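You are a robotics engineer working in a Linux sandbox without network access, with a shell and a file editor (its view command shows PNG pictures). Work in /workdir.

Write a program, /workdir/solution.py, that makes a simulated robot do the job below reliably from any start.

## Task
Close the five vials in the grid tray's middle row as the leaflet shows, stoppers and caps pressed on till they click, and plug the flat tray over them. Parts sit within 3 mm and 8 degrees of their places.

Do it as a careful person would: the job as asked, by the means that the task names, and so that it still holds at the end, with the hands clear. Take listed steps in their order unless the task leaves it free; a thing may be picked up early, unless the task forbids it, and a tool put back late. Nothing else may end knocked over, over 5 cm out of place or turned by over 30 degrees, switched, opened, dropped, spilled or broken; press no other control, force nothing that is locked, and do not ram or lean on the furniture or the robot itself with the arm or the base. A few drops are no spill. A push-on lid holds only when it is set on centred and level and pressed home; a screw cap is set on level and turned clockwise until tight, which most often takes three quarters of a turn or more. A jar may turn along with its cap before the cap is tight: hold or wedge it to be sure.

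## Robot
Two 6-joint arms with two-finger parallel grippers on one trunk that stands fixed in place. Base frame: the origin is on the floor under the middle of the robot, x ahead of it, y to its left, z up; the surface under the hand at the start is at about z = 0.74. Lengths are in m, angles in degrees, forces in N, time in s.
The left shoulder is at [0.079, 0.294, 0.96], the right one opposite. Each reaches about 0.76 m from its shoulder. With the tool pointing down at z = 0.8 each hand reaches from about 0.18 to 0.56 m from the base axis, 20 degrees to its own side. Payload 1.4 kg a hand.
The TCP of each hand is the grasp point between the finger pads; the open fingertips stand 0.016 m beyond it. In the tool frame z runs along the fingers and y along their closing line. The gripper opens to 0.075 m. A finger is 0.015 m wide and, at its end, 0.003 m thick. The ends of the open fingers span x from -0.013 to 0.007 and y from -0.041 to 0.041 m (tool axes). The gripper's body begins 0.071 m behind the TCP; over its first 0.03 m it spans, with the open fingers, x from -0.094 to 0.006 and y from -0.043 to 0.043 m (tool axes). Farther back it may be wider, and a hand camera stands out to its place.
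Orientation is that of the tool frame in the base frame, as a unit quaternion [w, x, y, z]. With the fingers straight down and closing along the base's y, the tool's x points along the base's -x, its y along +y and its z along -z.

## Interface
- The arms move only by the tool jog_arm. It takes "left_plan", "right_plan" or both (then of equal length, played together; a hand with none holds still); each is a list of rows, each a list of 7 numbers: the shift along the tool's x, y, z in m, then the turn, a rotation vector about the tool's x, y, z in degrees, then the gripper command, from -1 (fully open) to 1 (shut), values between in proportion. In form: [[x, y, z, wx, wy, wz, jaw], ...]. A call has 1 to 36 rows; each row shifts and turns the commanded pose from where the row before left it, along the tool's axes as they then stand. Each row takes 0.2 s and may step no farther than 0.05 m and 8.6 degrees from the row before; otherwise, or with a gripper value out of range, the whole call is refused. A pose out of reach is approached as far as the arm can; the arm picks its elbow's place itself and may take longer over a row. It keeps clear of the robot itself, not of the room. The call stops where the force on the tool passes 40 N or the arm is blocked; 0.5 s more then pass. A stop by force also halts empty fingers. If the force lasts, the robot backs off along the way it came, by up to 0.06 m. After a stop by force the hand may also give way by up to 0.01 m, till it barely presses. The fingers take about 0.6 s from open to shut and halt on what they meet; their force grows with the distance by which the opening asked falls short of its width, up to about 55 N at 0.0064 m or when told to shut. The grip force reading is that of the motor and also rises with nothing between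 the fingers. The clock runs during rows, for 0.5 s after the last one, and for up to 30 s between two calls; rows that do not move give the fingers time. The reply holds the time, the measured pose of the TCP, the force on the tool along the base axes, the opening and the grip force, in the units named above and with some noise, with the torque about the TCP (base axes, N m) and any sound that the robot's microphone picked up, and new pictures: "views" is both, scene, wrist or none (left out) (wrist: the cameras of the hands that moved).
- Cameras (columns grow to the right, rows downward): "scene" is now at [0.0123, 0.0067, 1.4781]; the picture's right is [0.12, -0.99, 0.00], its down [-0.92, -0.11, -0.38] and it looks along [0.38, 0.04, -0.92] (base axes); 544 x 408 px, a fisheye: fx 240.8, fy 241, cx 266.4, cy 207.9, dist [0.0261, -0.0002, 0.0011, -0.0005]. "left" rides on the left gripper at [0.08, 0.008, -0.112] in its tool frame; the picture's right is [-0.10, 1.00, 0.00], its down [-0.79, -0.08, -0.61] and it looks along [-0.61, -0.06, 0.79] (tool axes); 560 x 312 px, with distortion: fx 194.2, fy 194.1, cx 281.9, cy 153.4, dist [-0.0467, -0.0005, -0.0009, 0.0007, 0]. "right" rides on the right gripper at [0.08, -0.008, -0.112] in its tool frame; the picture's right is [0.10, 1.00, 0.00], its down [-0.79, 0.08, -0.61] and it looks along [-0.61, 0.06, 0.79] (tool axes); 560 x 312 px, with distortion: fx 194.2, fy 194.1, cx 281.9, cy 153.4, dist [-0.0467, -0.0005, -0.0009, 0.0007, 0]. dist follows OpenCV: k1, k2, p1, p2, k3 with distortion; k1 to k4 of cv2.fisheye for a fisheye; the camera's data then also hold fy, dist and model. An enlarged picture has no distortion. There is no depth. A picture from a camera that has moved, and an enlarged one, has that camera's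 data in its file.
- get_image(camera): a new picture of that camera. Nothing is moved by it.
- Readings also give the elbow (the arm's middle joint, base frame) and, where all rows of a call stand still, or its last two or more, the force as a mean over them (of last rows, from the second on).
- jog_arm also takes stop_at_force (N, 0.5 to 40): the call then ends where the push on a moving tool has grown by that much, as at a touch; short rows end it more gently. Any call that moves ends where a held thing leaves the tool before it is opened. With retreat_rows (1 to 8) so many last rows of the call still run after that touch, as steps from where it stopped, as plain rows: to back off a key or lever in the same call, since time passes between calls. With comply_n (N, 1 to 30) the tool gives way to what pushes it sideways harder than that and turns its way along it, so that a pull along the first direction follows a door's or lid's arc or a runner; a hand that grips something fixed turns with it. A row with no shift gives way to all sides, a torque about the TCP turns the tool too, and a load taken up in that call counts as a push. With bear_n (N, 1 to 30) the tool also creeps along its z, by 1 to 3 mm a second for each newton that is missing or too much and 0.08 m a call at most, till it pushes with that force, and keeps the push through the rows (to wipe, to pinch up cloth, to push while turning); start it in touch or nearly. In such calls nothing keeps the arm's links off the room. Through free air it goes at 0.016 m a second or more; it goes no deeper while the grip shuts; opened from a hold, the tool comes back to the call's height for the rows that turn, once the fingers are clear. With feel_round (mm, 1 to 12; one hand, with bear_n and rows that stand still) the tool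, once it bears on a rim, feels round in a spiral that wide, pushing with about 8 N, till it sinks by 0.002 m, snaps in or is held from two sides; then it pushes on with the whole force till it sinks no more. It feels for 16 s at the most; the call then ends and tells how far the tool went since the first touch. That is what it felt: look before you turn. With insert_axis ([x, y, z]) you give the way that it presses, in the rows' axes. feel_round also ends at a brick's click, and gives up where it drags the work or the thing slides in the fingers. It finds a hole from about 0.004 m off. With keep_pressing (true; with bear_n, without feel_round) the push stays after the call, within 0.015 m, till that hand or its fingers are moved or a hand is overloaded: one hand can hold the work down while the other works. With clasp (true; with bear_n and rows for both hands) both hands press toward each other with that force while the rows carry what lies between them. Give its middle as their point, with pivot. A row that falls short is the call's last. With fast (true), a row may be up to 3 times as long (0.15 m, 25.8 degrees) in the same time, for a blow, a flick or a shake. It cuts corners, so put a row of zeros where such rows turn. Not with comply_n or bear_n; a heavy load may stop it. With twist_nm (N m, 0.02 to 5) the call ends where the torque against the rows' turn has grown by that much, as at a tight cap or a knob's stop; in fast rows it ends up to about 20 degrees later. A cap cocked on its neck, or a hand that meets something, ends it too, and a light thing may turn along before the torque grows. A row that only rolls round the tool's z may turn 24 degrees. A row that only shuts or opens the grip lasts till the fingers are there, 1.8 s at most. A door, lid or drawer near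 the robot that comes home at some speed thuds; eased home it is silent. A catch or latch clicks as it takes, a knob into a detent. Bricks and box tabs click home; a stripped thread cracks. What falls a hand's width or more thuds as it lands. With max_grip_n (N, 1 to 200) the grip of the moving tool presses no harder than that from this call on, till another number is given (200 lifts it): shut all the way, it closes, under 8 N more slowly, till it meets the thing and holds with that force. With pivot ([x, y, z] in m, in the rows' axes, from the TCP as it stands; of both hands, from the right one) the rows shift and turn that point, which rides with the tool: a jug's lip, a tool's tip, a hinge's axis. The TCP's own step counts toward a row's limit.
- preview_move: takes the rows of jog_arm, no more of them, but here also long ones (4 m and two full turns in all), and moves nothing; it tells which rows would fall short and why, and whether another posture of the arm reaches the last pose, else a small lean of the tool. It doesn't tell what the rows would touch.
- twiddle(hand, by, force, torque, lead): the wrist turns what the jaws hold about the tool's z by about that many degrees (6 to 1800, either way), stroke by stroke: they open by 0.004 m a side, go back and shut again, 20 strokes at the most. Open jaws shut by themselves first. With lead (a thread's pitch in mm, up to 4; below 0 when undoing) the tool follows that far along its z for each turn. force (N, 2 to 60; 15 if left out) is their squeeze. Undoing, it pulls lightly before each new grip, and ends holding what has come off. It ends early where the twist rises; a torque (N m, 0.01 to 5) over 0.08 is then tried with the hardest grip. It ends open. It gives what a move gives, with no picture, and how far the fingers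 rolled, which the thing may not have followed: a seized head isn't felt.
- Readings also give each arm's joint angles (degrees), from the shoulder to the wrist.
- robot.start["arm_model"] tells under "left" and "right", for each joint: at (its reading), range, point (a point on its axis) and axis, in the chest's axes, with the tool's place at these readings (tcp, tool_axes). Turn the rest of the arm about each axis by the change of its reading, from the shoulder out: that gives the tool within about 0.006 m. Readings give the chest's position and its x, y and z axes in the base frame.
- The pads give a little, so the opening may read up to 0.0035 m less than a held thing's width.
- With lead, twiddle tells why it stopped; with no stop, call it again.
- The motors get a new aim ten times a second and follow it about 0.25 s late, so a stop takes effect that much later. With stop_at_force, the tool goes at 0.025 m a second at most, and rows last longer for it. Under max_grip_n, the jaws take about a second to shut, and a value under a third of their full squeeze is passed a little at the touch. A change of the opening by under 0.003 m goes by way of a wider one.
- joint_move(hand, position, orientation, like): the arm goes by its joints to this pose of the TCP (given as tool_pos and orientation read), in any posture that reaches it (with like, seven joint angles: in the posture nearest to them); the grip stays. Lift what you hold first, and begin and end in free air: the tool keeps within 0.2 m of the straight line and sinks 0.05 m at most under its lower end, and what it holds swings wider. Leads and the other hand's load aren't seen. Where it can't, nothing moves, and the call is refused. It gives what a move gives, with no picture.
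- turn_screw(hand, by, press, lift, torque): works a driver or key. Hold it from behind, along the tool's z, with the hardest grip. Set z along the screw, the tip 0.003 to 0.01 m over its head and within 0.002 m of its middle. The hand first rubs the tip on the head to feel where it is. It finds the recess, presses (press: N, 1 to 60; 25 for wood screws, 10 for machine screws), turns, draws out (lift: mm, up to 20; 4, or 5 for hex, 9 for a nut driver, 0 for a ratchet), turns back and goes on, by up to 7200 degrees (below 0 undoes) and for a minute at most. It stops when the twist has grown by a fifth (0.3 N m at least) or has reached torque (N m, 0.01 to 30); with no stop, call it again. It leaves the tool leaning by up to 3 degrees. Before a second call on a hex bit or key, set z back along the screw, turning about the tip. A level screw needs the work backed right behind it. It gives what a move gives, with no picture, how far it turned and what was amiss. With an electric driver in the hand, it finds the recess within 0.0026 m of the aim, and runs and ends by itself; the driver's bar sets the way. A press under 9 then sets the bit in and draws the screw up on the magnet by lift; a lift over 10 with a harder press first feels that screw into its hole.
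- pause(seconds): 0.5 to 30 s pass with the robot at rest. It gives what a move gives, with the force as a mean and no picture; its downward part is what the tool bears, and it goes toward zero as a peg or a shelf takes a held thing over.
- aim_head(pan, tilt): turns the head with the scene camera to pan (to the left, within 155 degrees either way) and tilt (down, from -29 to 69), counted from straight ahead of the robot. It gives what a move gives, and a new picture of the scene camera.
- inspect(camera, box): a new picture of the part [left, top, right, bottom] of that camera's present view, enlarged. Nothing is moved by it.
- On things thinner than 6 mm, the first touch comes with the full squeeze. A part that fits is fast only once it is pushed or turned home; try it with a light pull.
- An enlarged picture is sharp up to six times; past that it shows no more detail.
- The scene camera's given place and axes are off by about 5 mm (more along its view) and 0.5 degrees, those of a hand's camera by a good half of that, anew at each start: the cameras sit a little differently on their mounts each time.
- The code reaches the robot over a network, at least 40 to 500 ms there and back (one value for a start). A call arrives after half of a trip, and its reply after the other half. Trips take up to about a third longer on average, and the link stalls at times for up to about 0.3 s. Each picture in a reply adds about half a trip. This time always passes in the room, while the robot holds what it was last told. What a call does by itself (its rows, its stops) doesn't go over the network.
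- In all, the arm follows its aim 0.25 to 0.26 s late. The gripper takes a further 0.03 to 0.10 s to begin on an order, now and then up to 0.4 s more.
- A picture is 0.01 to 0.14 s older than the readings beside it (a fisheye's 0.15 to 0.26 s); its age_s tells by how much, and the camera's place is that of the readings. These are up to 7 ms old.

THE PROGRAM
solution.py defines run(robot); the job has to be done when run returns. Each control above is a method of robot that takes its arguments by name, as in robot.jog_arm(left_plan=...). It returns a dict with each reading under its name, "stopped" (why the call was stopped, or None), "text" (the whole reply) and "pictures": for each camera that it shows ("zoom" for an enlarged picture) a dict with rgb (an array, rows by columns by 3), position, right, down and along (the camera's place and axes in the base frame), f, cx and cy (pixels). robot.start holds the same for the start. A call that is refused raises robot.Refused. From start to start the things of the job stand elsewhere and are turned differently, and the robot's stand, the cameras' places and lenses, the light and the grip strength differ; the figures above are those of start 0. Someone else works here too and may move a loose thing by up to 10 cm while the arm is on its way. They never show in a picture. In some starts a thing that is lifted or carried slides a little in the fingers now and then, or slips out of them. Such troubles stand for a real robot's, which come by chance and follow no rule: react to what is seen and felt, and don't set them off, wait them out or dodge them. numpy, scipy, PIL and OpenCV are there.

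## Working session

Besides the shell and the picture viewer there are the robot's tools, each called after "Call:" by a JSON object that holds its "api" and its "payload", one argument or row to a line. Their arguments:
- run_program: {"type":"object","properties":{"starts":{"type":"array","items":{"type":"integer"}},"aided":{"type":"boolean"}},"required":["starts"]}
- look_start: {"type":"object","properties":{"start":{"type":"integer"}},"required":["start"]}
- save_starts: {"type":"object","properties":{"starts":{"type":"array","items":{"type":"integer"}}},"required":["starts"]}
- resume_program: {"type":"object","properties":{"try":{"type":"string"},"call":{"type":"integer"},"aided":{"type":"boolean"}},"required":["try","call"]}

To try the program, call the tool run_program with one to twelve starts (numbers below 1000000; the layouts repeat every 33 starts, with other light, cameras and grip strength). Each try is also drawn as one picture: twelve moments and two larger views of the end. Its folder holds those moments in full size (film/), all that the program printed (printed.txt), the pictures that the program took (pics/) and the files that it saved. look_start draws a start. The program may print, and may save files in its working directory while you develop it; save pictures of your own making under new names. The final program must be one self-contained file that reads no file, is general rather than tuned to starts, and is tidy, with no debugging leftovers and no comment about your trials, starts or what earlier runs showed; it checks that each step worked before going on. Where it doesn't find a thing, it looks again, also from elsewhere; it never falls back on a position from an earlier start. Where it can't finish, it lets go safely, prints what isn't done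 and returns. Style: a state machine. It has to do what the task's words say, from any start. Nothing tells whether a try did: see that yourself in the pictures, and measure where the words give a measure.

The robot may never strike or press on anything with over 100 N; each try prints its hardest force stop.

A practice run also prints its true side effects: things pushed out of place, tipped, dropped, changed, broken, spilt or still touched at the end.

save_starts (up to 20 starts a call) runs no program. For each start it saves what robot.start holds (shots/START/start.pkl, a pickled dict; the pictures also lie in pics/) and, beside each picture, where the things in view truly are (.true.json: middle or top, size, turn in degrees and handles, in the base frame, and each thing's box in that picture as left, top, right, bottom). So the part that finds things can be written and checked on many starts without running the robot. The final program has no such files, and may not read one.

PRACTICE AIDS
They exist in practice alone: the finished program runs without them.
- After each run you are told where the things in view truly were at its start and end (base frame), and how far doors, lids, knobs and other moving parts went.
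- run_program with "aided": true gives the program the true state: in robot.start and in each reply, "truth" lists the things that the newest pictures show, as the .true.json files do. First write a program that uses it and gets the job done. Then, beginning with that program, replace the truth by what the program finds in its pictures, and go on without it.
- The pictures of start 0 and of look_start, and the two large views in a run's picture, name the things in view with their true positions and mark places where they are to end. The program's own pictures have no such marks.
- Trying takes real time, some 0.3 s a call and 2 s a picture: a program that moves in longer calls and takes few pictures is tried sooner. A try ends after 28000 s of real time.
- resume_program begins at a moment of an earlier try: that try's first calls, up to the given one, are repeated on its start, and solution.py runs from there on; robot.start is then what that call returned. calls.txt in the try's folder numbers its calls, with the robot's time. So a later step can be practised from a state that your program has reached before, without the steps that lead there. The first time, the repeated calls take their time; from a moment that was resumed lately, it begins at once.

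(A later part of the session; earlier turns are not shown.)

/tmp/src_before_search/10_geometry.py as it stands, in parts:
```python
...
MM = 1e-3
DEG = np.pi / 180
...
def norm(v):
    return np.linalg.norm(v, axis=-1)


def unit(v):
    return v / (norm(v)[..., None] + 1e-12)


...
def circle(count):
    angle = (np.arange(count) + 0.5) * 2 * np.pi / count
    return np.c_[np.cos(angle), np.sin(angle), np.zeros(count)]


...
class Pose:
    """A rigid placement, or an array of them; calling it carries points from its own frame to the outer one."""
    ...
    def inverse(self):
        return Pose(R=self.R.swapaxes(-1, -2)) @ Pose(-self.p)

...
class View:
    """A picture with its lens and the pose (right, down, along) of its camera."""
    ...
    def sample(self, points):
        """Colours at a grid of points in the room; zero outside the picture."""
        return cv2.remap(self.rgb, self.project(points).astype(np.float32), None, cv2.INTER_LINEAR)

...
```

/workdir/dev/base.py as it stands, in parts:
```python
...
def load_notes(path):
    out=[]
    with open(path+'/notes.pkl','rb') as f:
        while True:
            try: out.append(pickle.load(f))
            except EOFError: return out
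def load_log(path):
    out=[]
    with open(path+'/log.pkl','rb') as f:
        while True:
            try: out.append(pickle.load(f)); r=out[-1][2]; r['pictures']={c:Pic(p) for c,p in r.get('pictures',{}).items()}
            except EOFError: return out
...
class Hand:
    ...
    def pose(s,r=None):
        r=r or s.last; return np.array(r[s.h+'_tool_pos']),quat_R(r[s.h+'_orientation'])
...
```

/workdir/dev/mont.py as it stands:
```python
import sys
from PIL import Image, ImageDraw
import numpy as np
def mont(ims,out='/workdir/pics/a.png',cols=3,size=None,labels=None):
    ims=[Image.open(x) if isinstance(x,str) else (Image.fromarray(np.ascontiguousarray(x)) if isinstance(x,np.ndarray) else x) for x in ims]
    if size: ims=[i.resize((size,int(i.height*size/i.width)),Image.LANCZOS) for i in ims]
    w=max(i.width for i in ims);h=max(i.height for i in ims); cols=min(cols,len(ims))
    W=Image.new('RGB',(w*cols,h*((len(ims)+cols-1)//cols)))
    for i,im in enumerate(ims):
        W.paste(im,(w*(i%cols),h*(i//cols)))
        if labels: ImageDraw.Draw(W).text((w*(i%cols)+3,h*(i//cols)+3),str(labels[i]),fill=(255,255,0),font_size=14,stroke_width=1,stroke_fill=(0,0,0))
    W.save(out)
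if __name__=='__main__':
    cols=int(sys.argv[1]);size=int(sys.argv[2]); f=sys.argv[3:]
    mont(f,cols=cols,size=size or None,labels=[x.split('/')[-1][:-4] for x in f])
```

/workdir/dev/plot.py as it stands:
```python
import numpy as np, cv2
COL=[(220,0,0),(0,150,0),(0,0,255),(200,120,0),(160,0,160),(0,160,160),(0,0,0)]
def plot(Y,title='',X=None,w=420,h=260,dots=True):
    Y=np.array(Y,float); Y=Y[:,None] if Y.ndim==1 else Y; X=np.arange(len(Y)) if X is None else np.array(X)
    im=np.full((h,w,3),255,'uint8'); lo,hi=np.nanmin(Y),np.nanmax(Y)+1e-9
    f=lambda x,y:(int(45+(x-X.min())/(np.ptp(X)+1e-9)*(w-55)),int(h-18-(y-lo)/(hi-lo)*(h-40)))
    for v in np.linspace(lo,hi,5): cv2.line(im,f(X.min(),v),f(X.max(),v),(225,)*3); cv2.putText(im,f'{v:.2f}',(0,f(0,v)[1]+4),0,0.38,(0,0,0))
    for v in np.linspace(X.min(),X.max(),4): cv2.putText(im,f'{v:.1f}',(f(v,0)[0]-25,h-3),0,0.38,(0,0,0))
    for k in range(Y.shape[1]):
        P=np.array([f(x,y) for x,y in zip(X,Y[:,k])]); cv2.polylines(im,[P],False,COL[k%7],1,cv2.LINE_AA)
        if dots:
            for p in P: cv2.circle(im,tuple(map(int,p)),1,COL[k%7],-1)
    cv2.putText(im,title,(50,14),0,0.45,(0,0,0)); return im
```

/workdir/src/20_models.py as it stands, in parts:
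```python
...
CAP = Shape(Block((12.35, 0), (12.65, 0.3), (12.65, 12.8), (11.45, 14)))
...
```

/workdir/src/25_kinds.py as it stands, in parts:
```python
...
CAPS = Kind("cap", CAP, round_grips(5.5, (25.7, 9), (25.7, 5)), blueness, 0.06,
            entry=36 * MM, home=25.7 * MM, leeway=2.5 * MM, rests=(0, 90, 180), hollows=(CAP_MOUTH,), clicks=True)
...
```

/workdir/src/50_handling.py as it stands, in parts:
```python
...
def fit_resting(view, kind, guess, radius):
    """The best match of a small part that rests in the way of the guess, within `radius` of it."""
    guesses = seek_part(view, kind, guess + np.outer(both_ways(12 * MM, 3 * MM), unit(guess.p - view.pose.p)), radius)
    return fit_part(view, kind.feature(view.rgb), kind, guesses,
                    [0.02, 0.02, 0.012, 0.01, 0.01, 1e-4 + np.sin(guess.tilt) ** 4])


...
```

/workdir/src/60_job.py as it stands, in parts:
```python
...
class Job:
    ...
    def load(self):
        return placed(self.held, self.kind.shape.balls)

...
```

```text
END; [3 3 3 3 3]; True; {'pick': 31, 'insert': 73, 'press': 5, 'set_down': 10, 'search': 2, 'hand_over': 1}; #355 pick: ('the stopper is not where it was seen'); #444 carry: ('the stopper has slipped out of the fingers'); #627 carry: ('the stopper has slipped out of the fingers'); #824 carry: ('the cap has slipped out of the fingers'); #1015 align: ('the cap does not go home'); #1281 align: ('the cap does not go home'); #1549 align: ('the cap does not go home'); #1822 align: ('the cap does not go home')

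start 55: the program ran to its end; ended at 1854 s after 1197 calls; force stops 0; side effects: none; picture: runs/036_start55/film.png
truly, at the start (base frame, m): long white grid tray middle [0.551, -0.023, 0.754], turned -89.0 degrees; powder vial middle [0.507, 0.19, 0.764], turned -103.0 degrees; powder vial middle [0.441, 0.217, 0.764], turned 136.0 degrees; powder vial middle [0.678, 0.296, 0.764], turned 23.0 degrees; powder vial middle [0.302, 0.204, 0.764], turned -62.0 degrees; powder vial middle [0.572, 0.217, 0.764], turned 139.0 degrees; flat white cover tray middle [0.6, -0.234, 0.767], turned 176.0 degrees; long grey stopper middle [0.45, 0.091, 0.746], turned 86.0 degrees; blue vial cap middle [0.413, -0.094, 0.747], turned 127.0 degrees; long grey stopper middle [0.435, 0.311, 0.746], turned -123.0 degrees; blue vial cap middle [0.317, -0.345, 0.747], turned -102.0 degrees; long grey stopper middle [0.36, -0.107, 0.746], turned 64.0 degrees; blue vial cap middle [0.323, -0.212, 0.747], turned -37.0 degrees; long grey stopper middle [0.575, 0.152, 0.746], turned -42.0 degrees; blue vial cap middle [0.282, -0.162, 0.747], turned 69.0 degrees; long grey stopper middle [0.407, 0.02, 0.746], turned 67.0 degrees
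truly, at the end (base frame, m): long white grid tray middle [0.552, -0.024, 0.754], turned -89.0 degrees; powder vial middle [0.553, -0.067, 0.776], turned -153.0 degrees; powder vial middle [0.551, 0.063, 0.776], turned 55.0 degrees; powder vial middle [0.551, 0.019, 0.776], turned 43.0 degrees; powder vial middle [0.554, -0.111, 0.776], turned -111.0 degrees; powder vial middle [0.552, -0.024, 0.776], turned 109.0 degrees; flat white cover tray middle [0.552, -0.024, 0.791], turned 91.0 degrees; blue vial cap middle [0.551, 0.019, 0.8], turned -47.0 degrees; blue vial cap middle [0.551, 0.063, 0.8], turned 100.0 degrees; agar dish middle [0.375, -0.545, 0.746], turned 90.0 degrees; agar dish middle [0.375, -0.475, 0.746], turned 90.0 degrees; agar dish middle [0.45, -0.51, 0.746], turned 90.0 degrees; agar dish middle [0.45, -0.58, 0.746], turned 90.0 degrees; agar dish middle [0.45, -0.44, 0.746], turned 90.0 degrees
                                                                                                                                                                                                                                                                                                                                                                                                                                                                                                                                                                                                                                                                                                                                                                                                                                                                                                                                                                                                                                                                                                                                                                                                                                                                                                                                                                                                                                                                                                                       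                                                                                                                                                                                                                                                                                                                                                                                                                                                                                                                                                                                                                                                                                                                                                   
END; [3 3 3 3 3]; True; {'pick': 24, 'insert': 17, 'press': 5, 'set_down': 2}; #426 carry: ('the stopper has slipped out of the fingers'); #553 pick: ('the fingers have not closed on the stopper'); #657 carry: ('the stopper has slipped out of the fingers'); #879 carry: ('the cap has slipped out of the fingers')

start 70: the program ran to its end; ended at 1918 s after 1135 calls; force stops 0; side effects: none; picture: runs/036_start70/film.png
truly, at the start (base frame, m): long white grid tray middle [0.531, 0.056, 0.754], turned 94.0 degrees; powder vial middle [0.418, 0.342, 0.764], turned -56.0 degrees; powder vial middle [0.297, 0.387, 0.764], turned -107.0 degrees; powder vial middle [0.379, 0.258, 0.764], turned -41.0 degrees; powder vial middle [0.561, 0.39, 0.764], turned 99.0 degrees; powder vial middle [0.321, 0.254, 0.764], turned 176.0 degrees; flat white cover tray middle [0.52, -0.264, 0.774], turned -2.0 degrees; long grey stopper middle [0.464, 0.247, 0.746], turned -80.0 degrees; blue vial cap middle [0.392, -0.022, 0.747], turned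 38.0 degrees; long grey stopper middle [0.421, 0.124, 0.746], turned 166.0 degrees; blue vial cap middle [0.329, 0.128, 0.747], turned 20.0 degrees; long grey stopper middle [0.426, 0.26, 0.746], turned -5.0 degrees; blue vial cap middle [0.311, -0.014, 0.747], turned -36.0 degrees; long grey stopper middle [0.428, -0.069, 0.746], turned 173.0 degrees; blue vial cap middle [0.343, 0.061, 0.747], turned -57.0 degrees; long grey stopper middle [0.535, 0.332, 0.746], turned 172.0 degrees
truly, at the end (base frame, m): long white grid tray middle [0.532, 0.056, 0.754], turned 94.0 degrees; powder vial middle [0.532, 0.055, 0.776], turned -33.0 degrees; powder vial middle [0.529, 0.099, 0.776], turned -92.0 degrees; powder vial middle [0.538, -0.032, 0.776], turned 4.0 degrees; powder vial middle [0.526, 0.143, 0.776], turned 72.0 degrees; powder vial middle [0.535, 0.011, 0.776], turned -144.0 degrees; flat white cover tray middle [0.532, 0.056, 0.791], turned 94.0 degrees; blue vial cap middle [0.535, 0.011, 0.8], turned 56.0 degrees; blue vial cap middle [0.538, -0.032, 0.8], turned 19.0 degrees; blue vial cap middle [0.529, 0.099, 0.8], turned -23.0 degrees; blue vial cap middle [0.532, 0.055, 0.8], turned 38.0 degrees; agar dish middle [0.375, -0.445, 0.746], turned 90.0 degrees; agar dish middle [0.375, -0.375, 0.746], turned 90.0 degrees; agar dish middle [0.45, -0.48, 0.746], turned 90.0 degrees; agar dish middle [0.45, -0.41, 0.746], turned 90.0 degrees; sampler base middle [0.513, -0.64, 0.756], turned -90.0 degrees
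                                                                                                                                                                                                                                                                                                                                                                                                                                                                                                                                                                                                                                                                                                                                                                                                                                                                                                                                                                                                                                                                                                                                                                                                                                                                                                                                                                                                                                                                                                                                                                                                                                                                                                                                                                                                                                                                                                                                                                                                                                                                                                                                                                                                                                                                       
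END; [3 3 3 3 3]; True; {'pick': 25, 'insert': 17, 'press': 5, 'set_down': 2, 'search': 1}; #61 pick: ('the vial is not where it was seen'); #422 carry: ('the stopper has slipped out of the fingers'); #572 carry: ('the stopper has slipped out of the fingers'); #843 carry: ('the cap has slipped out of the fingers')

start 71: the program ran to its end; ended at 1611 s after 1107 calls; force stops 0; side effects: none; picture: runs/036_start71/film.png
truly, at the start (base frame, m): long white grid tray middle [0.478, 0.063, 0.754], turned -91.0 degrees; powder vial middle [0.293, 0.208, 0.764], turned -134.0 degrees; powder vial middle [0.252, 0.338, 0.764], turned -179.0 degrees; powder vial middle [0.285, 0.05, 0.764], turned -20.0 degrees; powder vial middle [0.357, 0.131, 0.764], turned -52.0 degrees; powder vial middle [0.363, 0.071, 0.764], turned -102.0 degrees; flat white cover tray middle [0.49, -0.225, 0.779], turned 0.0 degrees; long grey stopper middle [0.466, 0.233, 0.746], turned -77.0 degrees; blue vial cap middle [0.3, -0.1, 0.747], turned 117.0 degrees; long grey stopper middle [0.512, 0.263, 0.746], turned -75.0 degrees; blue vial cap middle [0.244, -0.289, 0.747], turned 95.0 degrees; long grey stopper middle [0.242, 0.223, 0.746], turned 114.0 degrees; blue vial cap middle [0.252, 0.121, 0.747], turned 128.0 degrees; long grey stopper middle [0.428, 0.231, 0.746], turned -179.0 degrees; blue vial cap middle [0.281, -0.003, 0.747], turned -154.0 degrees; long grey stopper middle [0.359, 0.317, 0.746], turned -73.0 degrees
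truly, at the end (base frame, m): long white grid tray middle [0.478, 0.063, 0.754], turned -91.0 degrees; powder vial middle [0.48, 0.15, 0.776], turned 173.0 degrees; powder vial middle [0.479, 0.106, 0.776], turned 149.0 degrees; powder vial middle [0.477, -0.025, 0.776], turned -80.0 degrees; powder vial middle [0.478, 0.063, 0.776], turned -25.0 degrees; powder vial middle [0.478, 0.019, 0.776], turned -77.0 degrees; flat white cover tray middle [0.478, 0.063, 0.791], turned 89.0 degrees; blue vial cap middle [0.478, 0.063, 0.8], turned 119.0 degrees; blue vial cap middle [0.48, 0.15, 0.8], turned 125.0 degrees; blue vial cap middle [0.478, 0.019, 0.8], turned 87.0 degrees; blue vial cap middle [0.479, 0.106, 0.8], turned -125.0 degrees; blue vial cap middle [0.477, -0.025, 0.8], turned 10.0 degrees; agar dish middle [0.325, -0.495, 0.746], turned 90.0 degrees; agar dish middle [0.325, -0.425, 0.746], turned 90.0 degrees; agar dish middle [0.4, -0.53, 0.746], turned 90.0 degrees; agar dish middle [0.4, -0.46, 0.746], turned 90.0 degrees
                                                                                                                                                                                                                                                                                                                                                                                                                                                                                                                                                                                                                                                                                                                                                                                                                                                                                                                                                                                                                                                                                                                                                                                                                                                                                                                                                                                             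                                                                                                                                                                                                                                                                                                                                                                                                                                                                                                                                                                                                                                                                                                                                                                                                                                                                                       
END; [3 3 3 3 3]; True; {'pick': 22, 'insert': 16, 'press': 5, 'set_down': 1}; #424 carry: ('the stopper has slipped out of the fingers'); #575 carry: ('the stopper has slipped out of the fingers'); #824 carry: ('the cap has slipped out of the fingers'); #998 pick: ('the cap is not where it was seen')

start 112: the program ran to its end; ended at 3828 s after 2871 calls; force stops 0; side effects: none; picture: runs/036_start112/film.png
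truly, at the start (base frame, m): long white grid tray middle [0.547, 0.131, 0.754], turned -90.0 degrees; powder vial middle [0.454, 0.419, 0.764], turned -80.0 degrees; powder vial middle [0.354, 0.39, 0.764], turned -160.0 degrees; powder vial middle [0.56, 0.409, 0.764], turned -169.0 degrees; powder vial middle [0.607, 0.307, 0.764], turned 149.0 degrees; powder vial middle [0.501, 0.316, 0.764], turned 66.0 degrees; flat white cover tray middle [0.632, -0.095, 0.779], turned 170.0 degrees; long grey stopper middle [0.379, 0.217, 0.746], turned -59.0 degrees; blue vial cap middle [0.404, 0.278, 0.747], turned -24.0 degrees; long grey stopper middle [0.413, 0.115, 0.746], turned 39.0 degrees; blue vial cap middle [0.345, -0.036, 0.747], turned -158.0 degrees; long grey stopper middle [0.352, 0.33, 0.746], turned -95.0 degrees; blue vial cap middle [0.374, -0.104, 0.747], turned 154.0 degrees; long grey stopper middle [0.357, 0.093, 0.746], turned 102.0 degrees; blue vial cap middle [0.335, 0.266, 0.747], turned -116.0 degrees; long grey stopper middle [0.455, 0.154, 0.746], turned -11.0 degrees
truly, at the end (base frame, m): long white grid tray middle [0.549, 0.131, 0.754], turned -89.0 degrees; powder vial middle [0.55, 0.086, 0.776], turned 50.0 degrees; powder vial middle [0.55, 0.13, 0.776], turned 98.0 degrees; powder vial middle [0.55, 0.043, 0.776], turned 95.0 degrees; flat white cover tray middle [0.632, -0.095, 0.779], turned 170.0 degrees; blue vial cap middle [0.549, 0.175, 0.8], turned -154.0 degrees; long grey stopper middle [0.55, 0.043, 0.798], turned -17.0 degrees; blue vial cap middle [0.406, 0.186, 0.747], turned -3.0 degrees; blue vial cap middle [0.549, 0.218, 0.8], turned 135.0 degrees; blue vial cap middle [0.55, 0.13, 0.8], turned -95.0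 degrees; blue vial cap middle [0.55, 0.086, 0.8], turned 179.0 degrees; agar dish middle [0.425, -0.395, 0.746], turned 90.0 degrees; agar dish middle [0.425, -0.325, 0.746], turned 90.0 degrees; agar dish middle [0.5, -0.43, 0.746], turned 90.0 degrees
                                                                                                                                                                                                                                                                                                                                                                                                                                                                                                                                                                                                                                                                                                                                                                                                                                                                                                                                                                                                                                                                                                                                                                                                                                                                                                                                                                                                                                                                                                                                                                                                                                                                                                                                                                                                                                                                                                                                                                                                                                                                                      
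END; [2 3 3 3 3]; False; {'pick': 28, 'insert': 82, 'press': 5, 'set_down': 10, 'search': 3}; #399 carry: ('the stopper has slipped out of the fingers'); #587 carry: ('the stopper has slipped out of the fingers'); #801 carry: ('the cap has slipped out of the fingers'); #1159 align: ('the cap does not go home'); #1368 align: ('the cap does not go home'); #1585 align: ('the cap does not go home'); #1813 align: ('the cap does not go home'); #1958 align: ('the cap has turned in the fingers')

start 115: the program ran to its end; ended at 1849 s after 1307 calls; force stops 0; side effects: none; picture: runs/036_start115/film.png
truly, at the start (base frame, m): long white grid tray middle [0.638, 0.008, 0.754], turned -84.0 degrees; powder vial middle [0.527, 0.244, 0.764], turned 41.0 degrees; powder vial middle [0.475, 0.182, 0.764], turned 165.0 degrees; powder vial middle [0.638, 0.183, 0.764], turned 146.0 degrees; powder vial middle [0.489, -0.03, 0.764], turned -87.0 degrees; powder vial middle [0.404, 0.225, 0.764], turned 26.0 degrees; flat white cover tray middle [0.685, -0.206, 0.767], turned 170.0 degrees; long grey stopper middle [0.465, 0.279, 0.746], turned -119.0 degrees; blue vial cap middle [0.527, 0.017, 0.747], turned 87.0 degrees; blue vial cap middle [0.417, -0.27, 0.747], turned 109.0 degrees; blue vial cap middle [0.394, -0.083, 0.747], turned -169.0 degrees; long grey stopper middle [0.435, -0.041, 0.746], turned 93.0 degrees; blue vial cap middle [0.473, 0.12, 0.747], turned -156.0 degrees; long grey stopper middle [0.429, -0.135, 0.746], turned -88.0 degrees; blue vial cap middle [0.387, 0.117, 0.747], turned 160.0 degrees
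truly, at the end (base frame, m): long white grid tray middle [0.646, 0.007, 0.754], turned -83.0 degrees; powder vial middle [0.642, 0.051, 0.776], turned 16.0 degrees; powder vial middle [0.637, 0.094, 0.776], turned -158.0 degrees; powder vial middle [0.647, 0.007, 0.776], turned 176.0 degrees; powder vial middle [0.657, -0.08, 0.776], turned -126.0 degrees; powder vial middle [0.651, -0.036, 0.776], turned -28.0 degrees; flat white cover tray middle [0.647, 0.007, 0.791], turned 97.0 degrees; blue vial cap middle [0.651, -0.036, 0.8], turned 33.0 degrees; blue vial cap middle [0.657, -0.08, 0.8], turned 87.0 degrees; blue vial cap middle [0.647, 0.007, 0.8], turned -155.0 degrees; blue vial cap middle [0.637, 0.094, 0.8], turned 134.0 degrees; blue vial cap middle [0.642, 0.051, 0.8], turned 104.0 degrees; agar dish middle [0.475, -0.545, 0.746], turned 90.0 degrees; agar dish middle [0.475, -0.475, 0.746], turned 90.0 degrees
                                                                                                                                                                                                                                                                                                                                                                                                                                                                                                                                                                                                                                                                                                                                                                                                                                                                                                                                                                                                                                                                                                                                                                                                                                                                                                                                                                                                                                                                                                              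                                                                                                                                                                                                                                                                                                                                                                                                                                                                                                                                                                                                                                                                                                                                               
END; [3 3 3 3 3]; True; {'pick': 26, 'insert': 19, 'press': 5, 'set_down': 4, 'search': 1}; #439 carry: ('the stopper has slipped out of the fingers'); #630 carry: ('the stopper has slipped out of the fingers'); #686 pick: ('the fingers have not closed on the stopper'); #994 carry: ('the cap has slipped out of the fingers')
```

```bash
cd /workdir/dev; cat pr.py tl.py show.py; python3 pr.py 036_start112 795 1000 200 | cut -c1-200 | head -70
```

```text
"""pr.py RUN a b [width]: printed lines between two calls"""
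import sys,re
n=0
for l in open(f'/workdir/runs/{sys.argv[1]}/printed.txt'):
    if m:=re.match(r'\s*#(\d+)',l): n=int(m[1])
    if int(sys.argv[2])<=n<=int(sys.argv[3]) and l.strip(): print(re.sub(' +',' ',l.rstrip())[:int((sys.argv[4:]+[330])[0])])
"""tl.py RUN a b [name]: calls with openings, forces and the truth of a thing"""
from env import *
L=load_log('runs/'+sys.argv[1]); nm=sys.argv[4] if len(sys.argv)>4 else 'cover tray'
for i in range(int(sys.argv[2]),int(sys.argv[3])+1):
    n,k,r=L[i]; t=[x for x in (r.get('truth') or []) if x['name'].endswith(nm)]
    s=next((h for h in ('left','right') if h+'_plan' in k),None)
    o=[i,n,k.get('camera','')]
    if s: o+=[s,len(k[s+'_plan']),'t %.0f'%r['t'],np.array(r[s+'_tool_pos'])*1e3,'w %.1f'%(r[s+'_gripper_width']*1e3),'g %.0f'%r[s+'_gripper_force'],np.array(r[s+'_ft_force']),r.get('heard',''),r['stopped'] or '']
    print(*o,*[(np.round(np.array(x['centre'])*1e3).tolist(),x.get('tilt'),x['yaw']) for x in t[:1]])
"""show.py RUN filter(s): montage of logged matches. filters: kind=,who=,fn=,n=a-b ; cols=,size=,max="""
from env import *
from base import load_notes
run=sys.argv[1]; o=dict(a.split('=') for a in sys.argv[2:]); L=load_log('runs/'+run); ims=[];lab=[]
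for w,d in load_notes('runs/'+run):
    if w!='match' or any(d[k] not in o[k].split(',') for k in ('kind','who','fn') if k in o): continue
    if 'n' in o and not any(int(r.split('-')[0])<=d['n']<=int(r.split('-')[-1]) for r in o['n'].split(',')): continue
    v=View(list(L[d['n']][2]['pictures'].values())[0],Pose(*d['cam'])); im=v.rgb.astype('uint8')
    v.clear=np.unpackbits(d['clear'])[:v.clear.size].reshape(v.clear.shape); ok=v.shows(v.project(d['pts']))
    if 'raw' not in o: draw(v,d['pts'][ok],(255,0,0),im); draw(v,d['pts'][~ok],(255,255,0),im)
    ims.append(im); lab.append(f"{d['n']} {d['who']} {d['share']:.2f}")
m=int(o.get('max',16)); mont(ims[:m],cols=int(o.get('cols',4)),size=int(o.get('size',480)),labels=lab)
#800 t=1303 CARRY cap [2 2 2 2 3]
carry: the cap has slipped out of the fingers
#801 t=1307 RECOVER cap [2 2 2 2 3]
#803 t=1310 SURVEY cap [2 2 2 2 3]
 seen [0, 0, 2, 1] tray [546.2 126.4 768. ] 90.1
#811 t=1317 CHOOSE cap [2 2 2 2 3]
 plan left seat 3 cost 0.5 part [404.2 274.3 740. ] tilt 0 slant 25 [-4.9 0. 20.7] [ -9. 34. 24. 30. 24. -78.] [-11. 53. -23. 47. -19. 46.]
#811 t=1317 PICK cap [2 2 2 2 3]
 #813 any [-1.5 0.1 -0. ] [ 0.4 0.2 -70. ] tilt 0.5 1.0 152
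 #817 resting [ 0.1 -0.6 -0.4] [ 0.2 -0. 0. ] tilt 0.6 0.99 149
#820 t=1340 CARRY cap [2 2 2 2 3]
 #822 held [ 0.2 -0.3 0.4] [ 0.6 0.6 -0.1] tilt 0.9 1.0 95
 #823 tray [-1.6 -2.2 -0.1] [-0.3 -0.1 -0.4] tilt 0.3 0.88 140
#823 t=1348 ALIGN cap [2 2 2 2 3]
 #825 held [ 0.1 -0.2 -0.2] [-0.9 -0.5 0. ] tilt 1.1 0.99 94
 #826 tray [0.3 0.4 0.5] [-0.1 -0. 0.1] tilt 0.3 0.89 147
 #831 held [ 0.1 -0.1 -0.1] [-0.2 -0.2 0. ] tilt 1.0 1.0 95
 #832 tray [ 0. 0.3 -0.1] [ 0.1 -0. 0. ] tilt 0.3 0.9 145
#832 t=1357 INSERT cap [2 2 2 2 3]
 lower (0.5 0.3 15.5|2) (0.1 -0.2 13.8|3) (0.4 0.4 12.1|2) (0.4 -0.0 9.6|2) (0.0 0.4 8.0|2) (0.0 0.2 6.0|2) (0.2 0.4 4.8|2) (-0.3 -0.4 2.2|2) (-0.2 0.3 -0.0|2) (0.6 0.3 -0.9|4) (0.8 0.7 -1.5|9) turn 0
 #844 held [-0.1 0.2 0.2] [ 1. 0.6 -0. ] tilt 0.2 1.0 95
 #845 tray [-0.5 0.1 -1.5] [0.1 0.2 0. ] tilt 0.2 0.97 142
 lower P(-0.4 -0.8 -1.1|8 snap) turn 0.1 w 24.5
#849 t=1376 CHECK cap [2 2 2 2 3]
 #851 tray [ 1. -0. 2.2] [-0. -0.1 -0. ] tilt 0.2 0.96 162
 #852 seated [ 0.8 0.1 -0.3] [-0. 0. -0.] tilt 0.3 1.0 152
#852 t=1377 SURVEY cap [2 2 2 3 3]
 seen [0, 0, 1, 1] tray [545.7 126.4 768. ] 90.1
#861 t=1387 CHOOSE cap [2 2 2 3 3]
 plan left seat 2 cost 0.5 part [335.4 261.8 740. ] tilt 0 slant 25 [-4.9 0. 20.7] [ 0. 26. 39. 29. -25. 90.] [-16. 57. -32. 54. -20. 52.]
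#861 t=1387 PICK cap [2 2 2 3 3]
 #863 any [-0.1 -0.7 0.1] [-0.5 -0. 0. ] tilt 0.5 1.0 151
 #867 resting [-0.2 0.1 -0.3] [-0.1 0. 0. ] tilt 0.6 0.96 145
#871 t=1412 CARRY cap [2 2 2 3 3]
 #873 held [-0.3 1.2 -0.3] [ 0.7 0. -0.3] tilt 0.2 0.99 94
 #874 tray [-0.2 -2.2 0.8] [-0.3 0.1 -0.3] tilt 0.3 0.9 132
#874 t=1418 ALIGN cap [2 2 2 3 3]
 #876 held [ 0. -0.1 0. ] [-0.5 -0.2 0. ] tilt 0.6 1.0 95
 #877 tray [-0.2 0.2 -1. ] [-0.1 0. -0. ] tilt 0.4 0.9 128
 #879 held [ 0. -0.1 -0.1] [-0.6 -0.2 -0. ] tilt 1.2 0.99 94
 #880 tray [-0.2 -0.3 0.2] [0.1 0. 0. ] tilt 0.3 0.92 137
#880 t=1423 INSERT cap [2 2 2 3 3]
 lower (-1.1 -0.7 15.4|2) (-0.5 -0.6 13.4|-0) (-0.2 -0.0 12.3|2) (0.7 0.5 10.7|2) (1.2 0.2 8.8|1) (-1.0 -0.1 5.9|3) (-0.2 -0.1 4.7|2) (-0.1 1.0 3.6|5) (0.2 -0.3 0.6|3) (0.2 0.3 -0.5|5) (0.7 1.0 -1.1|7
 #892 held [-0.1 0.4 0.2] [1.8 0.6 0. ] tilt 0.5 1.0 95
 #893 tray [ 0.2 1.2 -1. ] [0. 0.2 0.1] tilt 0.4 0.95 130
 lower P(-0.6 -1.0 -1.5|10 snap) turn 0.2 w 24.8
#897 t=1442 CHECK cap [2 2 2 3 3]
 #899 tray [ 0.9 -0.3 2.4] [-0.1 -0.3 -0. ] tilt 0.3 0.97 148
 #900 seated [ 0.7 -0.1 -0.4] [-0.5 -0.1 -0. ] tilt 0.8 1.0 152
#900 t=1443 SURVEY cap [2 2 3 3 3]
 seen [0, 0, 0, 1] tray [545.7 126.4 768. ] 90.1
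#909 t=1454 CHOOSE cap [2 2 3 3 3]
#909 t=1454 SEARCH cap [2 2 3 3 3]
 #912 any [ 2.5 -3.8 0.9] [-0.1 -0.1 0. ] tilt 0.1 0.7 105
 #931 any [ 2.5 -10.6 3.6] [ 0. -0.1 0. ] tilt 0.1 0.8 68
 plan left seat 1 cost 0.4 part [409.5 2.7 745.6] tilt 0 slant 30 [-6. 0. 20.6] [-43. 43. 8. 20. 20. -39.] [-19. 57. -31. 47. -23. 47.]
#931 t=1519 PICK cap [2 2 3 3 3]
 #933 any [ 1. -5.3 -2.9] [-0.2 0. -0. ] tilt 0.1 0.61 93
 #939 resting [ 1.1 1.8 -1.2] [ 0. 0.3 -0. ] tilt 0.3 0.98 148
#946 t=1547 CARRY cap [2 2 3 3 3]
 #948 held [ 0.1 -0.2 0.5] [ 0.6 0.5 -0.1] tilt 1.0 1.0 94
 #949 tray [ 0.3 -0.3 0.1] [-0.5 0.2 -0.1] tilt 0.5 0.92 104
#949 t=1553 ALIGN cap [2 2 3 3 3]
 #951 held [ 0.1 -0.3 -0.2] [-0.7 -0.2 0. ] tilt 1.0 1.0 95
 #952 tray [ 0.1 -0. 0.1] [ 0. -0. -0.] tilt 0.5 0.93 106
 #956 held [ 0.1 -0.4 -0.2] [-0.4 -0.2 0. ] tilt 1.3 0.99 94
 #957 tray [-0.1 -0.5 -0.2] [ 0. -0. -0.1] tilt 0.4 0.96 111
#957 t=1560 INSERT cap [2 2 3 3 3]
 lower (-0.2 -0.8 14.5|3) (0.1 0.7 13.4|2) (-0.0 0.2 11.4|3) (-0.0 0.3 9.7|3) (0.1 0.4 7.8|4) (-0.3 -0.6 5.4|1) (0.6 0.2 2.8|2) (0.3 0.1 1.4|3) (0.1 0.1 -0.1|2) (0.3 0.7 -0.7|5) (1.7 0.7 -1.5|8) turn 
 #969 held [-0.2 0.4 0.3] [ 1.2 0.4 -0. ] tilt 0.7 1.0 95
```

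```bash
cd /workdir/dev; export OMP_NUM_THREADS=1 OPENBLAS_NUM_THREADS=1
cat > t64.py <<'E'
"""every fit_any_rest against the truth's tilt; caches the views"""
from env import *
from base import load_notes
import pickle
out=[]
for run in sorted(glob.glob('runs/'+sys.argv[1]+'*')):
    L=load_log(run); row=[]
    for w,d in load_notes(run):
        if w!='match' or d['fn']!='fit_any_rest': continue
        r=L[d['n']][2]; pose=Pose(*d['pose']); T=[t for t in r.get('truth') or [] if t['name'].endswith(d['kind'])]
        t=min(T,key=lambda t:norm(np.array(t['centre'])-pose.p),default=None)
        if t is None or norm(np.array(t['centre'])-pose.p)>.04: continue
        tt=t.get('tilt',0)
        out.append(dict(run=run,n=d['n'],kind=d['kind'],pic=list(r['pictures'].values())[0],cam=d['cam'],clear=d['clear'],guess=d['guess'],truth=t))
        if tt>5 or pose.tilt>5*DEG: row.append(f"{d['n']}{d['kind'][0]}:{tt}/{pose.tilt/DEG:.0f}({d['share']:.2f})")
    print(run[5:],*row)
pickle.dump(out,open(f'cache/any_{sys.argv[1]}.pkl','wb')); print(len(out))
E
python3 t64.py 036
```

```text
036_start100 584s:69/69(0.97) 589s:69/69(0.95) 629s:69/69(1.00) 655s:180/180(1.00) 657s:180/180(1.00) 690s:69/69(1.00)
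036_start102 501s:180/180(0.87) 503s:180/179(0.89) 532s:69/69(0.93)
036_start107 456s:180/180(1.00) 458s:180/180(0.98) 488s:69/69(0.96) 836c:180/0(1.00) 1108c:180/0(1.00) 1371c:180/0(1.00) 1638c:180/0(1.00) 1862c:180/1(0.98) 2074c:180/1(1.00) 2293c:180/1(1.00) 2549c:180/179(0.95) 2553c:180/0(1.00) 2586c:90/90(0.98)
036_start108 676s:69/69(0.93) 678s:69/69(0.90) 711s:69/70(0.94)
036_start112 411s:180/180(1.00) 415s:180/180(1.00) 445s:69/69(0.93) 670s:69/69(0.97) 672s:69/69(0.99) 912c:43/0(0.70) 931c:43/0(0.80) 933c:43/0(0.61) 988c:180/0(1.00) 1199c:180/0(1.00) 1408c:180/0(1.00) 1624c:180/1(1.00) 1853c:180/179(0.81) 1855c:180/0(1.00) 1996c:180/1(1.00) 2218c:180/0(1.00) 2439c:180/0(1.00) 2659c:180/0(1.00)
036_start115 451s:180/180(1.00) 453s:180/180(1.00) 483s:69/69(0.98) 642s:180/180(1.00) 644s:180/180(1.00) 673s:69/69(0.93) 827s:69/69(0.95) 829s:69/69(0.86) 864s:69/69(0.90)
036_start52 595s:69/69(0.98) 597s:69/69(0.97) 624s:69/69(0.99) 626s:69/69(0.97)
036_start55 503s:180/180(1.00) 507s:180/180(1.00) 539s:69/69(0.97) 639s:69/69(0.96) 644s:69/69(0.94)
036_start70 585s:180/180(0.97) 587s:180/180(0.92) 614s:180/0(0.99) 616s:180/180(1.00) 619s:180/180(1.00) 649s:69/69(0.91) 714s:69/69(0.98) 716s:69/69(0.90)
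036_start71 651s:180/180(0.86) 653s:180/180(0.91) 685s:69/69(0.86)
036_start81 657s:180/180(0.81) 661s:180/180(0.75) 692s:69/69(0.79) 900c:180/0(1.00) 1105c:180/179(0.80) 1326c:180/179(0.82) 1331c:180/179(0.78) 1336c:180/179(0.81) 1558c:180/0(1.00) 1832c:180/0(1.00) 2044c:180/179(0.79) 2263c:180/0(1.00) 2464c:180/0(1.00) 2670c:180/179(0.96) 2672c:180/180(0.77) 2702c:90/90(0.97)
036_start99 556s:180/180(0.88) 561s:180/69(0.73) 563s:180/180(0.76) 565s:180/69(0.71) 570s:180/180(0.80) 575s:180/0(0.70) 577s:180/180(0.77) 579s:180/69(0.72) 581s:180/180(0.73) 583s:180/69(0.74) 587s:180/0(0.98) 591s:180/180(0.76) 593s:180/69(0.75) 595s:180/180(0.96) 597s:180/0(0.69) 599s:180/180(0.76) 601s:180/0(0.68)
288
```

```bash
cd /workdir/dev; export OMP_NUM_THREADS=1 OPENBLAS_NUM_THREADS=1
cat > t65.py <<'E'
from env import *
import pickle
D=pickle.load(open('cache/any_036.pkl','rb'))
pick=[('107',836),('107',1108),('107',2549),('112',988),('112',1853),('112',813),('81',900),('81',1326),('81',1558),('99',556),('99',561),('99',575),('99',587),('99',595),('70',614),('112',933)]
ims=[];lab=[]
for r,n in pick:
    d=next(d for d in D if d['run'].endswith('start'+r) and d['n']==n); im=d['pic']['rgb']; ims.append(im[:,124:436]); lab.append(f"{r} {n} {d['truth'].get('tilt')}")
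mont(ims,cols=4,size=380,labels=lab)
E
python3 t65.py; sed -n '/^def match_edges/,/^def best_of/p' ../src/10_geometry.py; grep -n "class Match" -A14 ../src/10_geometry.py; grep -n "^def blueness" -A4 ../src/10_geometry.py;  grep -n "^def darkness" -A4 ../src/10_geometry.py; grep -n "^def colours" -A4 ../src/10_geometry.py
```

```text
def match_edges(view, image, outline, guess, spread, reaches, contrast, axes=np.eye(3), start=None, centre=np.zeros(3)):
    """Moves a model from `guess`, or from `start`, till its edges lie on those of the picture.

    `outline(eye)` gives edge points and their outward normals in the model's frame. `spread` tells how far
    `guess` may be off along `axes` and about them at the model's `centre`; `reaches` are the rounds' search widths.
    """
    frame, pivot, back = np.kron(np.eye(2), axes), guess @ Pose(centre), Pose(-centre)
    x = np.zeros(6) if start is None else frame.T @ pivot.step_to(start @ Pose(centre))
    scale = view.scale_at(pivot.p)
    share, count = 0.0, 0
    for reach in reaches:
        reach = max(2.0, np.ceil(reach * scale))
        points, pixels, normals = drawn(view, outline, pivot.stepped(frame @ x) @ back)
        keep = view.shows(pixels)
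        if keep.sum() < 12:
            return Match(guess, 0.0, 0)
        points, pixels, normals = points[keep] - centre, pixels[keep], normals[keep]
        offset, size = find_edges(image, pixels, normals, reach)
        found, edges = size > contrast, pixels + normals * offset[:, None]

        def residual(trial):
            moved = view.project(pivot.stepped(frame @ trial)(points[found]))
            return ((moved - edges[found]) * normals[found]).sum(1)

        x = robust_fit(residual, x, np.asarray(spread) / 3, reach / 4)
        count = int((abs(residual(x)) < max(0.8, 0.2 * MM * scale)).sum())
        share = count / len(points)
    return Match(pivot.stepped(frame @ x) @ back, share, count)


class Block:
    """A convex body: a level rectangle grown by the radii of (radius, height) pairs. All are given in mm."""

    def __init__(self, *profile, half=(0, 0), at=(0, 0)):
        radii, heights = np.array(profile, float).T * MM
        ring = circle(64)
        core = (np.r_[at, 0] + np.sign(ring) * np.r_[half, 0]) * MM
        self.points = np.concatenate([core + ring * r + Z * h for r, h in zip(radii, heights)])
        self.centre = np.r_[np.array(at) * MM, heights[[0, -1]].mean()]
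        self.half = np.r_[np.array(half) * MM, np.ptp(heights) / 2]
        self.radius = radii.max()

    def distance(self, points):
        dx, dy, dz = np.moveaxis(abs(points - self.centre) - self.half, -1, 0)
        return beyond(beyond(dx, dy) - self.radius, dz)

    def balls(self):
        """Rows (x, y, z, radius) of balls that roughly fill the block."""
        half = np.maximum(self.half - Z * 0.6 * self.radius, 0)
        spans = [c + np.linspace(-h, h, 1 + int(np.ceil(h / (9 * MM)))) for c, h in zip(self.centre, half)]
        return np.stack(combinations(*spans, self.radius), -1)

    def rim(self, eye):
        """Corners of the silhouette, and the outward normals of the planes through its sides and the eye."""
        across = np.linalg.svd((eye.clip(self.points.min(0), self.points.max(0)) - eye)[None])[2]
        local = (self.points - eye) @ across.T
        corners = self.points[cv2.convexHull((local[:, 1:] / local[:, :1]).astype(np.float32), returnPoints=False)[:, 0]]
        normals = unit(np.cross(corners - eye, np.roll(corners, -1, 0) - corners))
        return corners, normals * np.sign(normals @ (eye - self.centre))[:, None]

    def beside(self, points, eye):
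        """How far outside the silhouette the points are seen."""
        return ((points - eye) @ self.rim(eye)[1].T).max(1)


class Shape:
    """A union of blocks."""

    def __init__(self, *blocks, pace=0.7 * MM):
        self.blocks, self.pace = blocks, pace
        self.points = np.concatenate([block.points for block in blocks])
        self.centre = (self.points.min(0) + self.points.max(0)) / 2
        self.size = norm(self.points - self.centre).max()
        self.height = self.points[:, 2].max()
        self.balls = np.concatenate([block.balls() for block in blocks])

    def distance(self, points):
        return np.min([block.distance(points) for block in self.blocks], 0)

    def nearest(self, point):
        return point.clip(self.points.min(0), self.points.max(0))

    def outline(self, eye):
        """Points and normals of the silhouette as seen from `eye`."""
        rims = [block.rim(eye) for block in self.blocks]
        parts = []
        for corners, normals in rims:
            sides = np.roll(corners, -1, 0) - corners
            ends = np.cumsum(norm(sides))
            along = np.arange(self.pace / 2, ends[-1], self.pace)
            side = np.searchsorted(ends, along)
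            points = corners[side] + sides[side] + unit(sides[side]) * (along - ends[side])[:, None]
            free = np.all([((points + 0.1 * MM * normals[side] - eye) @ other.T).max(1) > 0 for _, other in rims], 0)
            parts.append((points[free], normals[side[free]]))
        return joined(parts)


class Cloud:
    """A body made of balls, given as rows (x, y, z, radius)."""

    def __init__(self, balls):
        self.centres, self.radii = balls[:, :3], balls[:, 3]
        self.points = np.r_[self.centres - balls[:, 3:], self.centres + balls[:, 3:]]

    def distance(self, points):
        return (cdist(points.reshape(-1, 3), self.centres) - self.radii).min(1).reshape(points.shape[:-1])


def placed(pose, balls):
    centres = pose(balls[:, :3])
    return np.concatenate([centres, np.broadcast_to(balls[:, 3:], centres[..., :1].shape)], -1)


def joined(outlines):
    return tuple(np.concatenate(each) for each in zip(*outlines))
298:class Match(namedtuple("Match", "pose share count")):
299-    """A fitted pose, with the share and the number of the model's edge points that the picture bears out."""
300-
301-    @property
302-    def merit(self):
303-        return self.count * self.share
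304-
305-
306-def best_of(matches):
307-    return max(matches, key=lambda match: match.merit, default=Match(None, 0.0, 0))
308-
309-
310-def match_edges(view, image, outline, guess, spread, reaches, contrast, axes=np.eye(3), start=None, centre=np.zeros(3)):
311-    """Moves a model from `guess`, or from `start`, till its edges lie on those of the picture.
312-
215:def blueness(rgb):
216-    return (rgb[..., 2] - rgb[..., 1]) / 100
217-
218-
219-def darkness(rgb):
219:def darkness(rgb):
220-    return -np.sqrt(np.maximum(rgb[..., 1], 0) / 30)
221-
222-
223-def whiteness(rgb):
231:def colours(rgb):
232-    """Brightness and two hues, for glass, whose edges may go either way."""
233-    red, green, blue = np.moveaxis(np.log(np.maximum(rgb, 0) + 20), -1, 0)
234-    return np.dstack([green, 2 * (red - green), 2 * (blue - green)])
235-
```

View /workdir/pics/a.png

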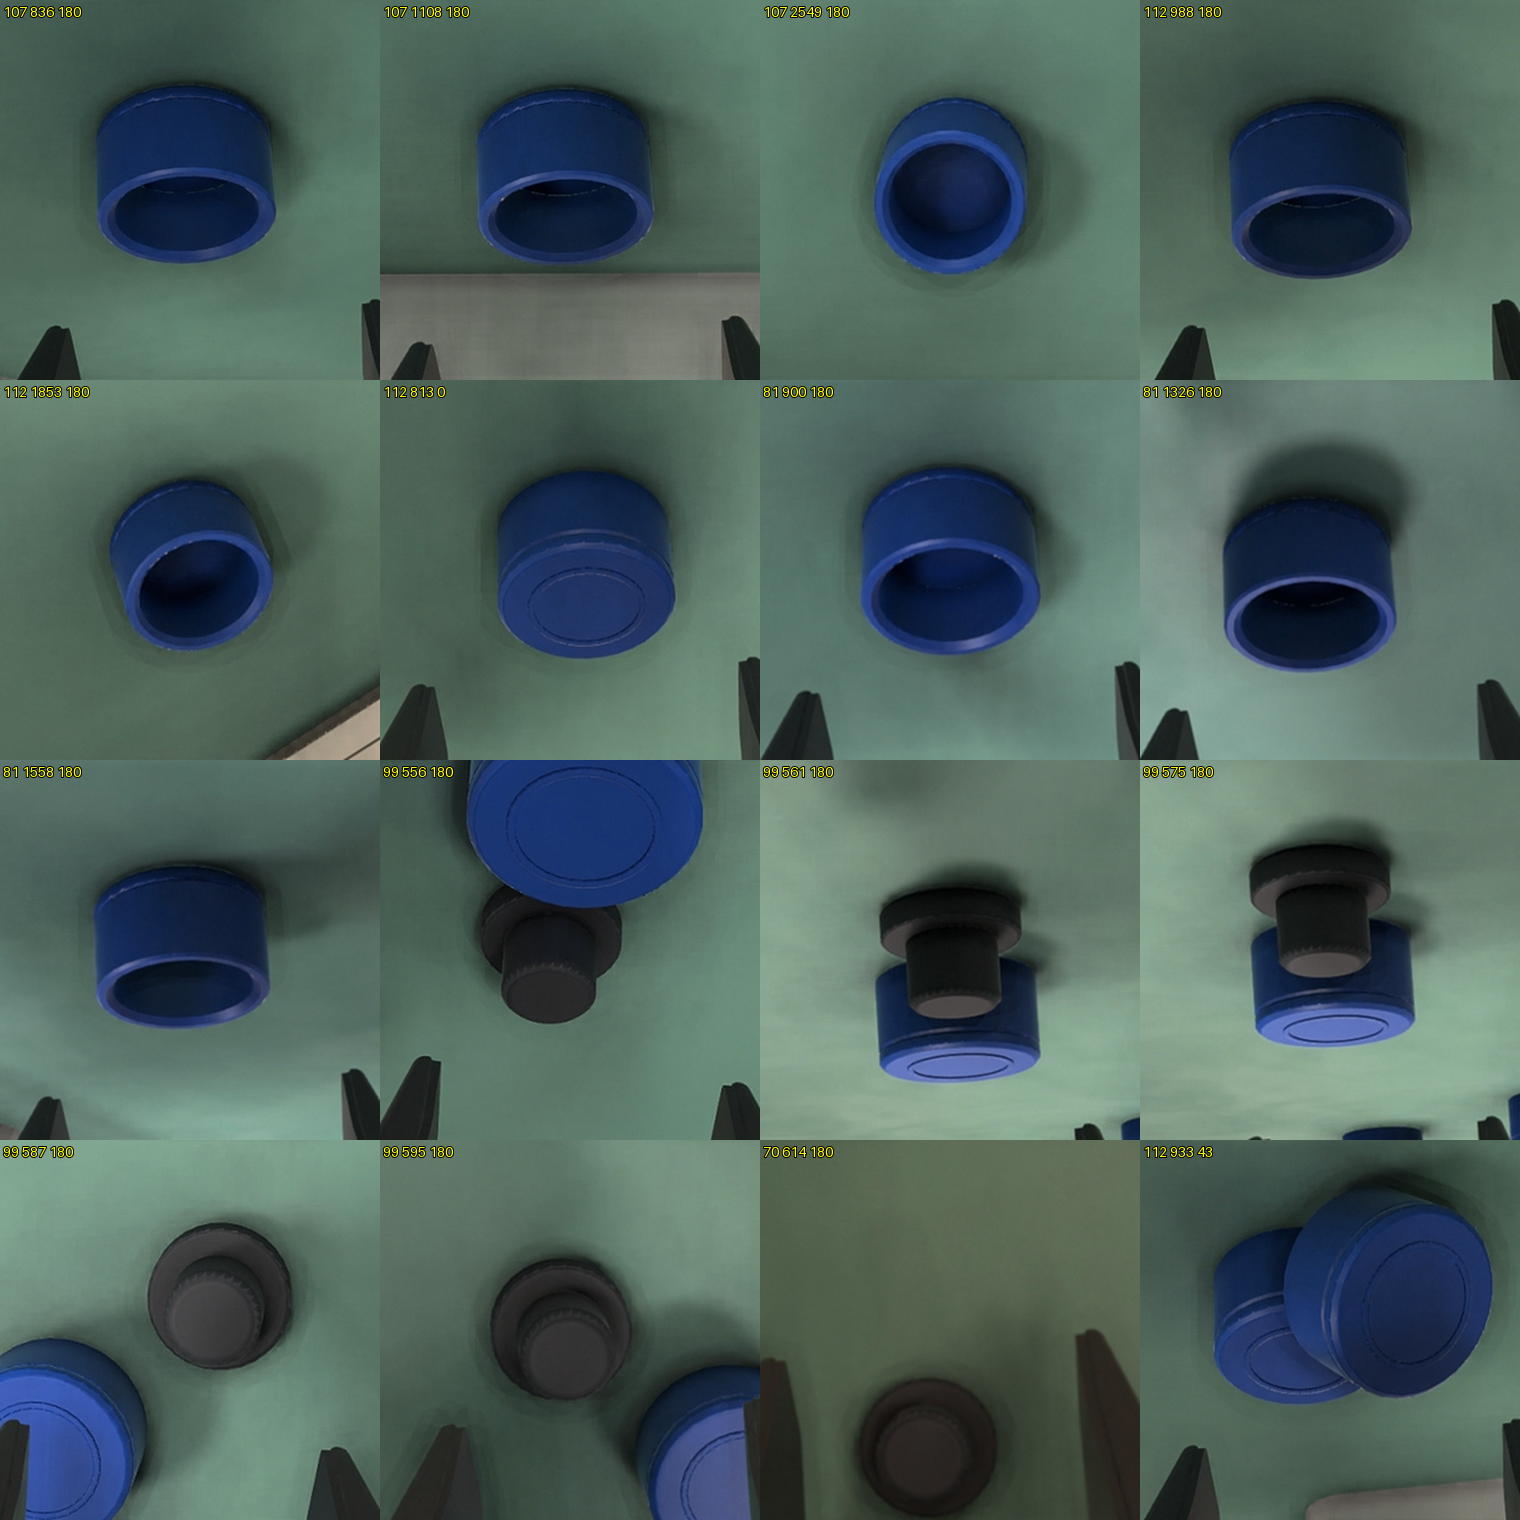

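```bash
cd /workdir/dev; export OMP_NUM_THREADS=1 OPENBLAS_NUM_THREADS=1
(python3 t64.py 035 | tail -1 & python3 t64.py 031 | tail -1; wait)
cat > t66.py <<'E'
from env import *
import pickle
def views(tag):
    for d in pickle.load(open(f'cache/any_{tag}.pkl','rb')):
        v=View(d['pic'],Pose(*d['cam'])); v.clear=np.unpackbits(d['clear'])[:v.clear.size].reshape(v.clear.shape); yield d,v
if __name__=='__main__':
    CAPS.hollows=(); R=[]
    for d,v in views(sys.argv[1]):
        if d['kind']!='cap': continue
        m=fit_resting(v,CAPS,Pose(*d['guess']),14*MM); eye=m.pose.inverse(v.pose.p); h=CAP.height*(eye[2]>0)
        f=lambda r,c: np.median(v.sample(m.pose(circle(48)*r*MM+Z*h)[None])[...,c])
        R.append((d['truth'].get('tilt',0),f(8.8,2)/f(11.2,2),f(8.8,2)/f(11.7,2),f(6,2)/f(11.5,2),(f(8.8,1)+5)/(f(11.5,1)+5),unit(eye)[2]))
    R=np.array(R); np.set_printoptions(precision=2)
    for t in np.unique(R[:,0]): print(sys.argv[1],t,(R[:,0]==t).sum(),R[R[:,0]==t,1:].min(0),R[R[:,0]==t,1:].max(0))
E
nproc; for t in 031 035 036; do python3 t66.py $t & done; wait
```

```text
176
174
1
035 0.0 52 [0.83 0.81 0.76 0.84 0.35] [1.07 1.21 1.13 1.06 0.78]
035 90.0 4 [ 0.85  0.79  0.78  0.66 -0.11] [ 1.01  1.01  1.02  0.96 -0.  ]
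031 0.0 50 [0.86 0.79 0.76 0.84 0.33] [1.08 1.12 1.14 1.06 0.78]
031 90.0 5 [ 0.87  0.75  0.72  0.59 -0.12] [1.05 1.08 1.13 1.15 0.91]
036 0.0 56 [0.86 0.84 0.83 0.85 0.33] [1.08 1.18 1.16 1.07 0.94]
036 43.0 3 [0.99 1.02 1.01 1.   0.62] [1.02 1.09 1.1  1.03 0.83]
036 90.0 2 [0.99 0.99 0.95 1.   0.95] [1.   1.01 0.96 1.01 0.95]
036 180.0 31 [ 0.35  0.34  0.3   0.3  -0.35] [0.69 0.75 0.67 0.53 0.92]
```

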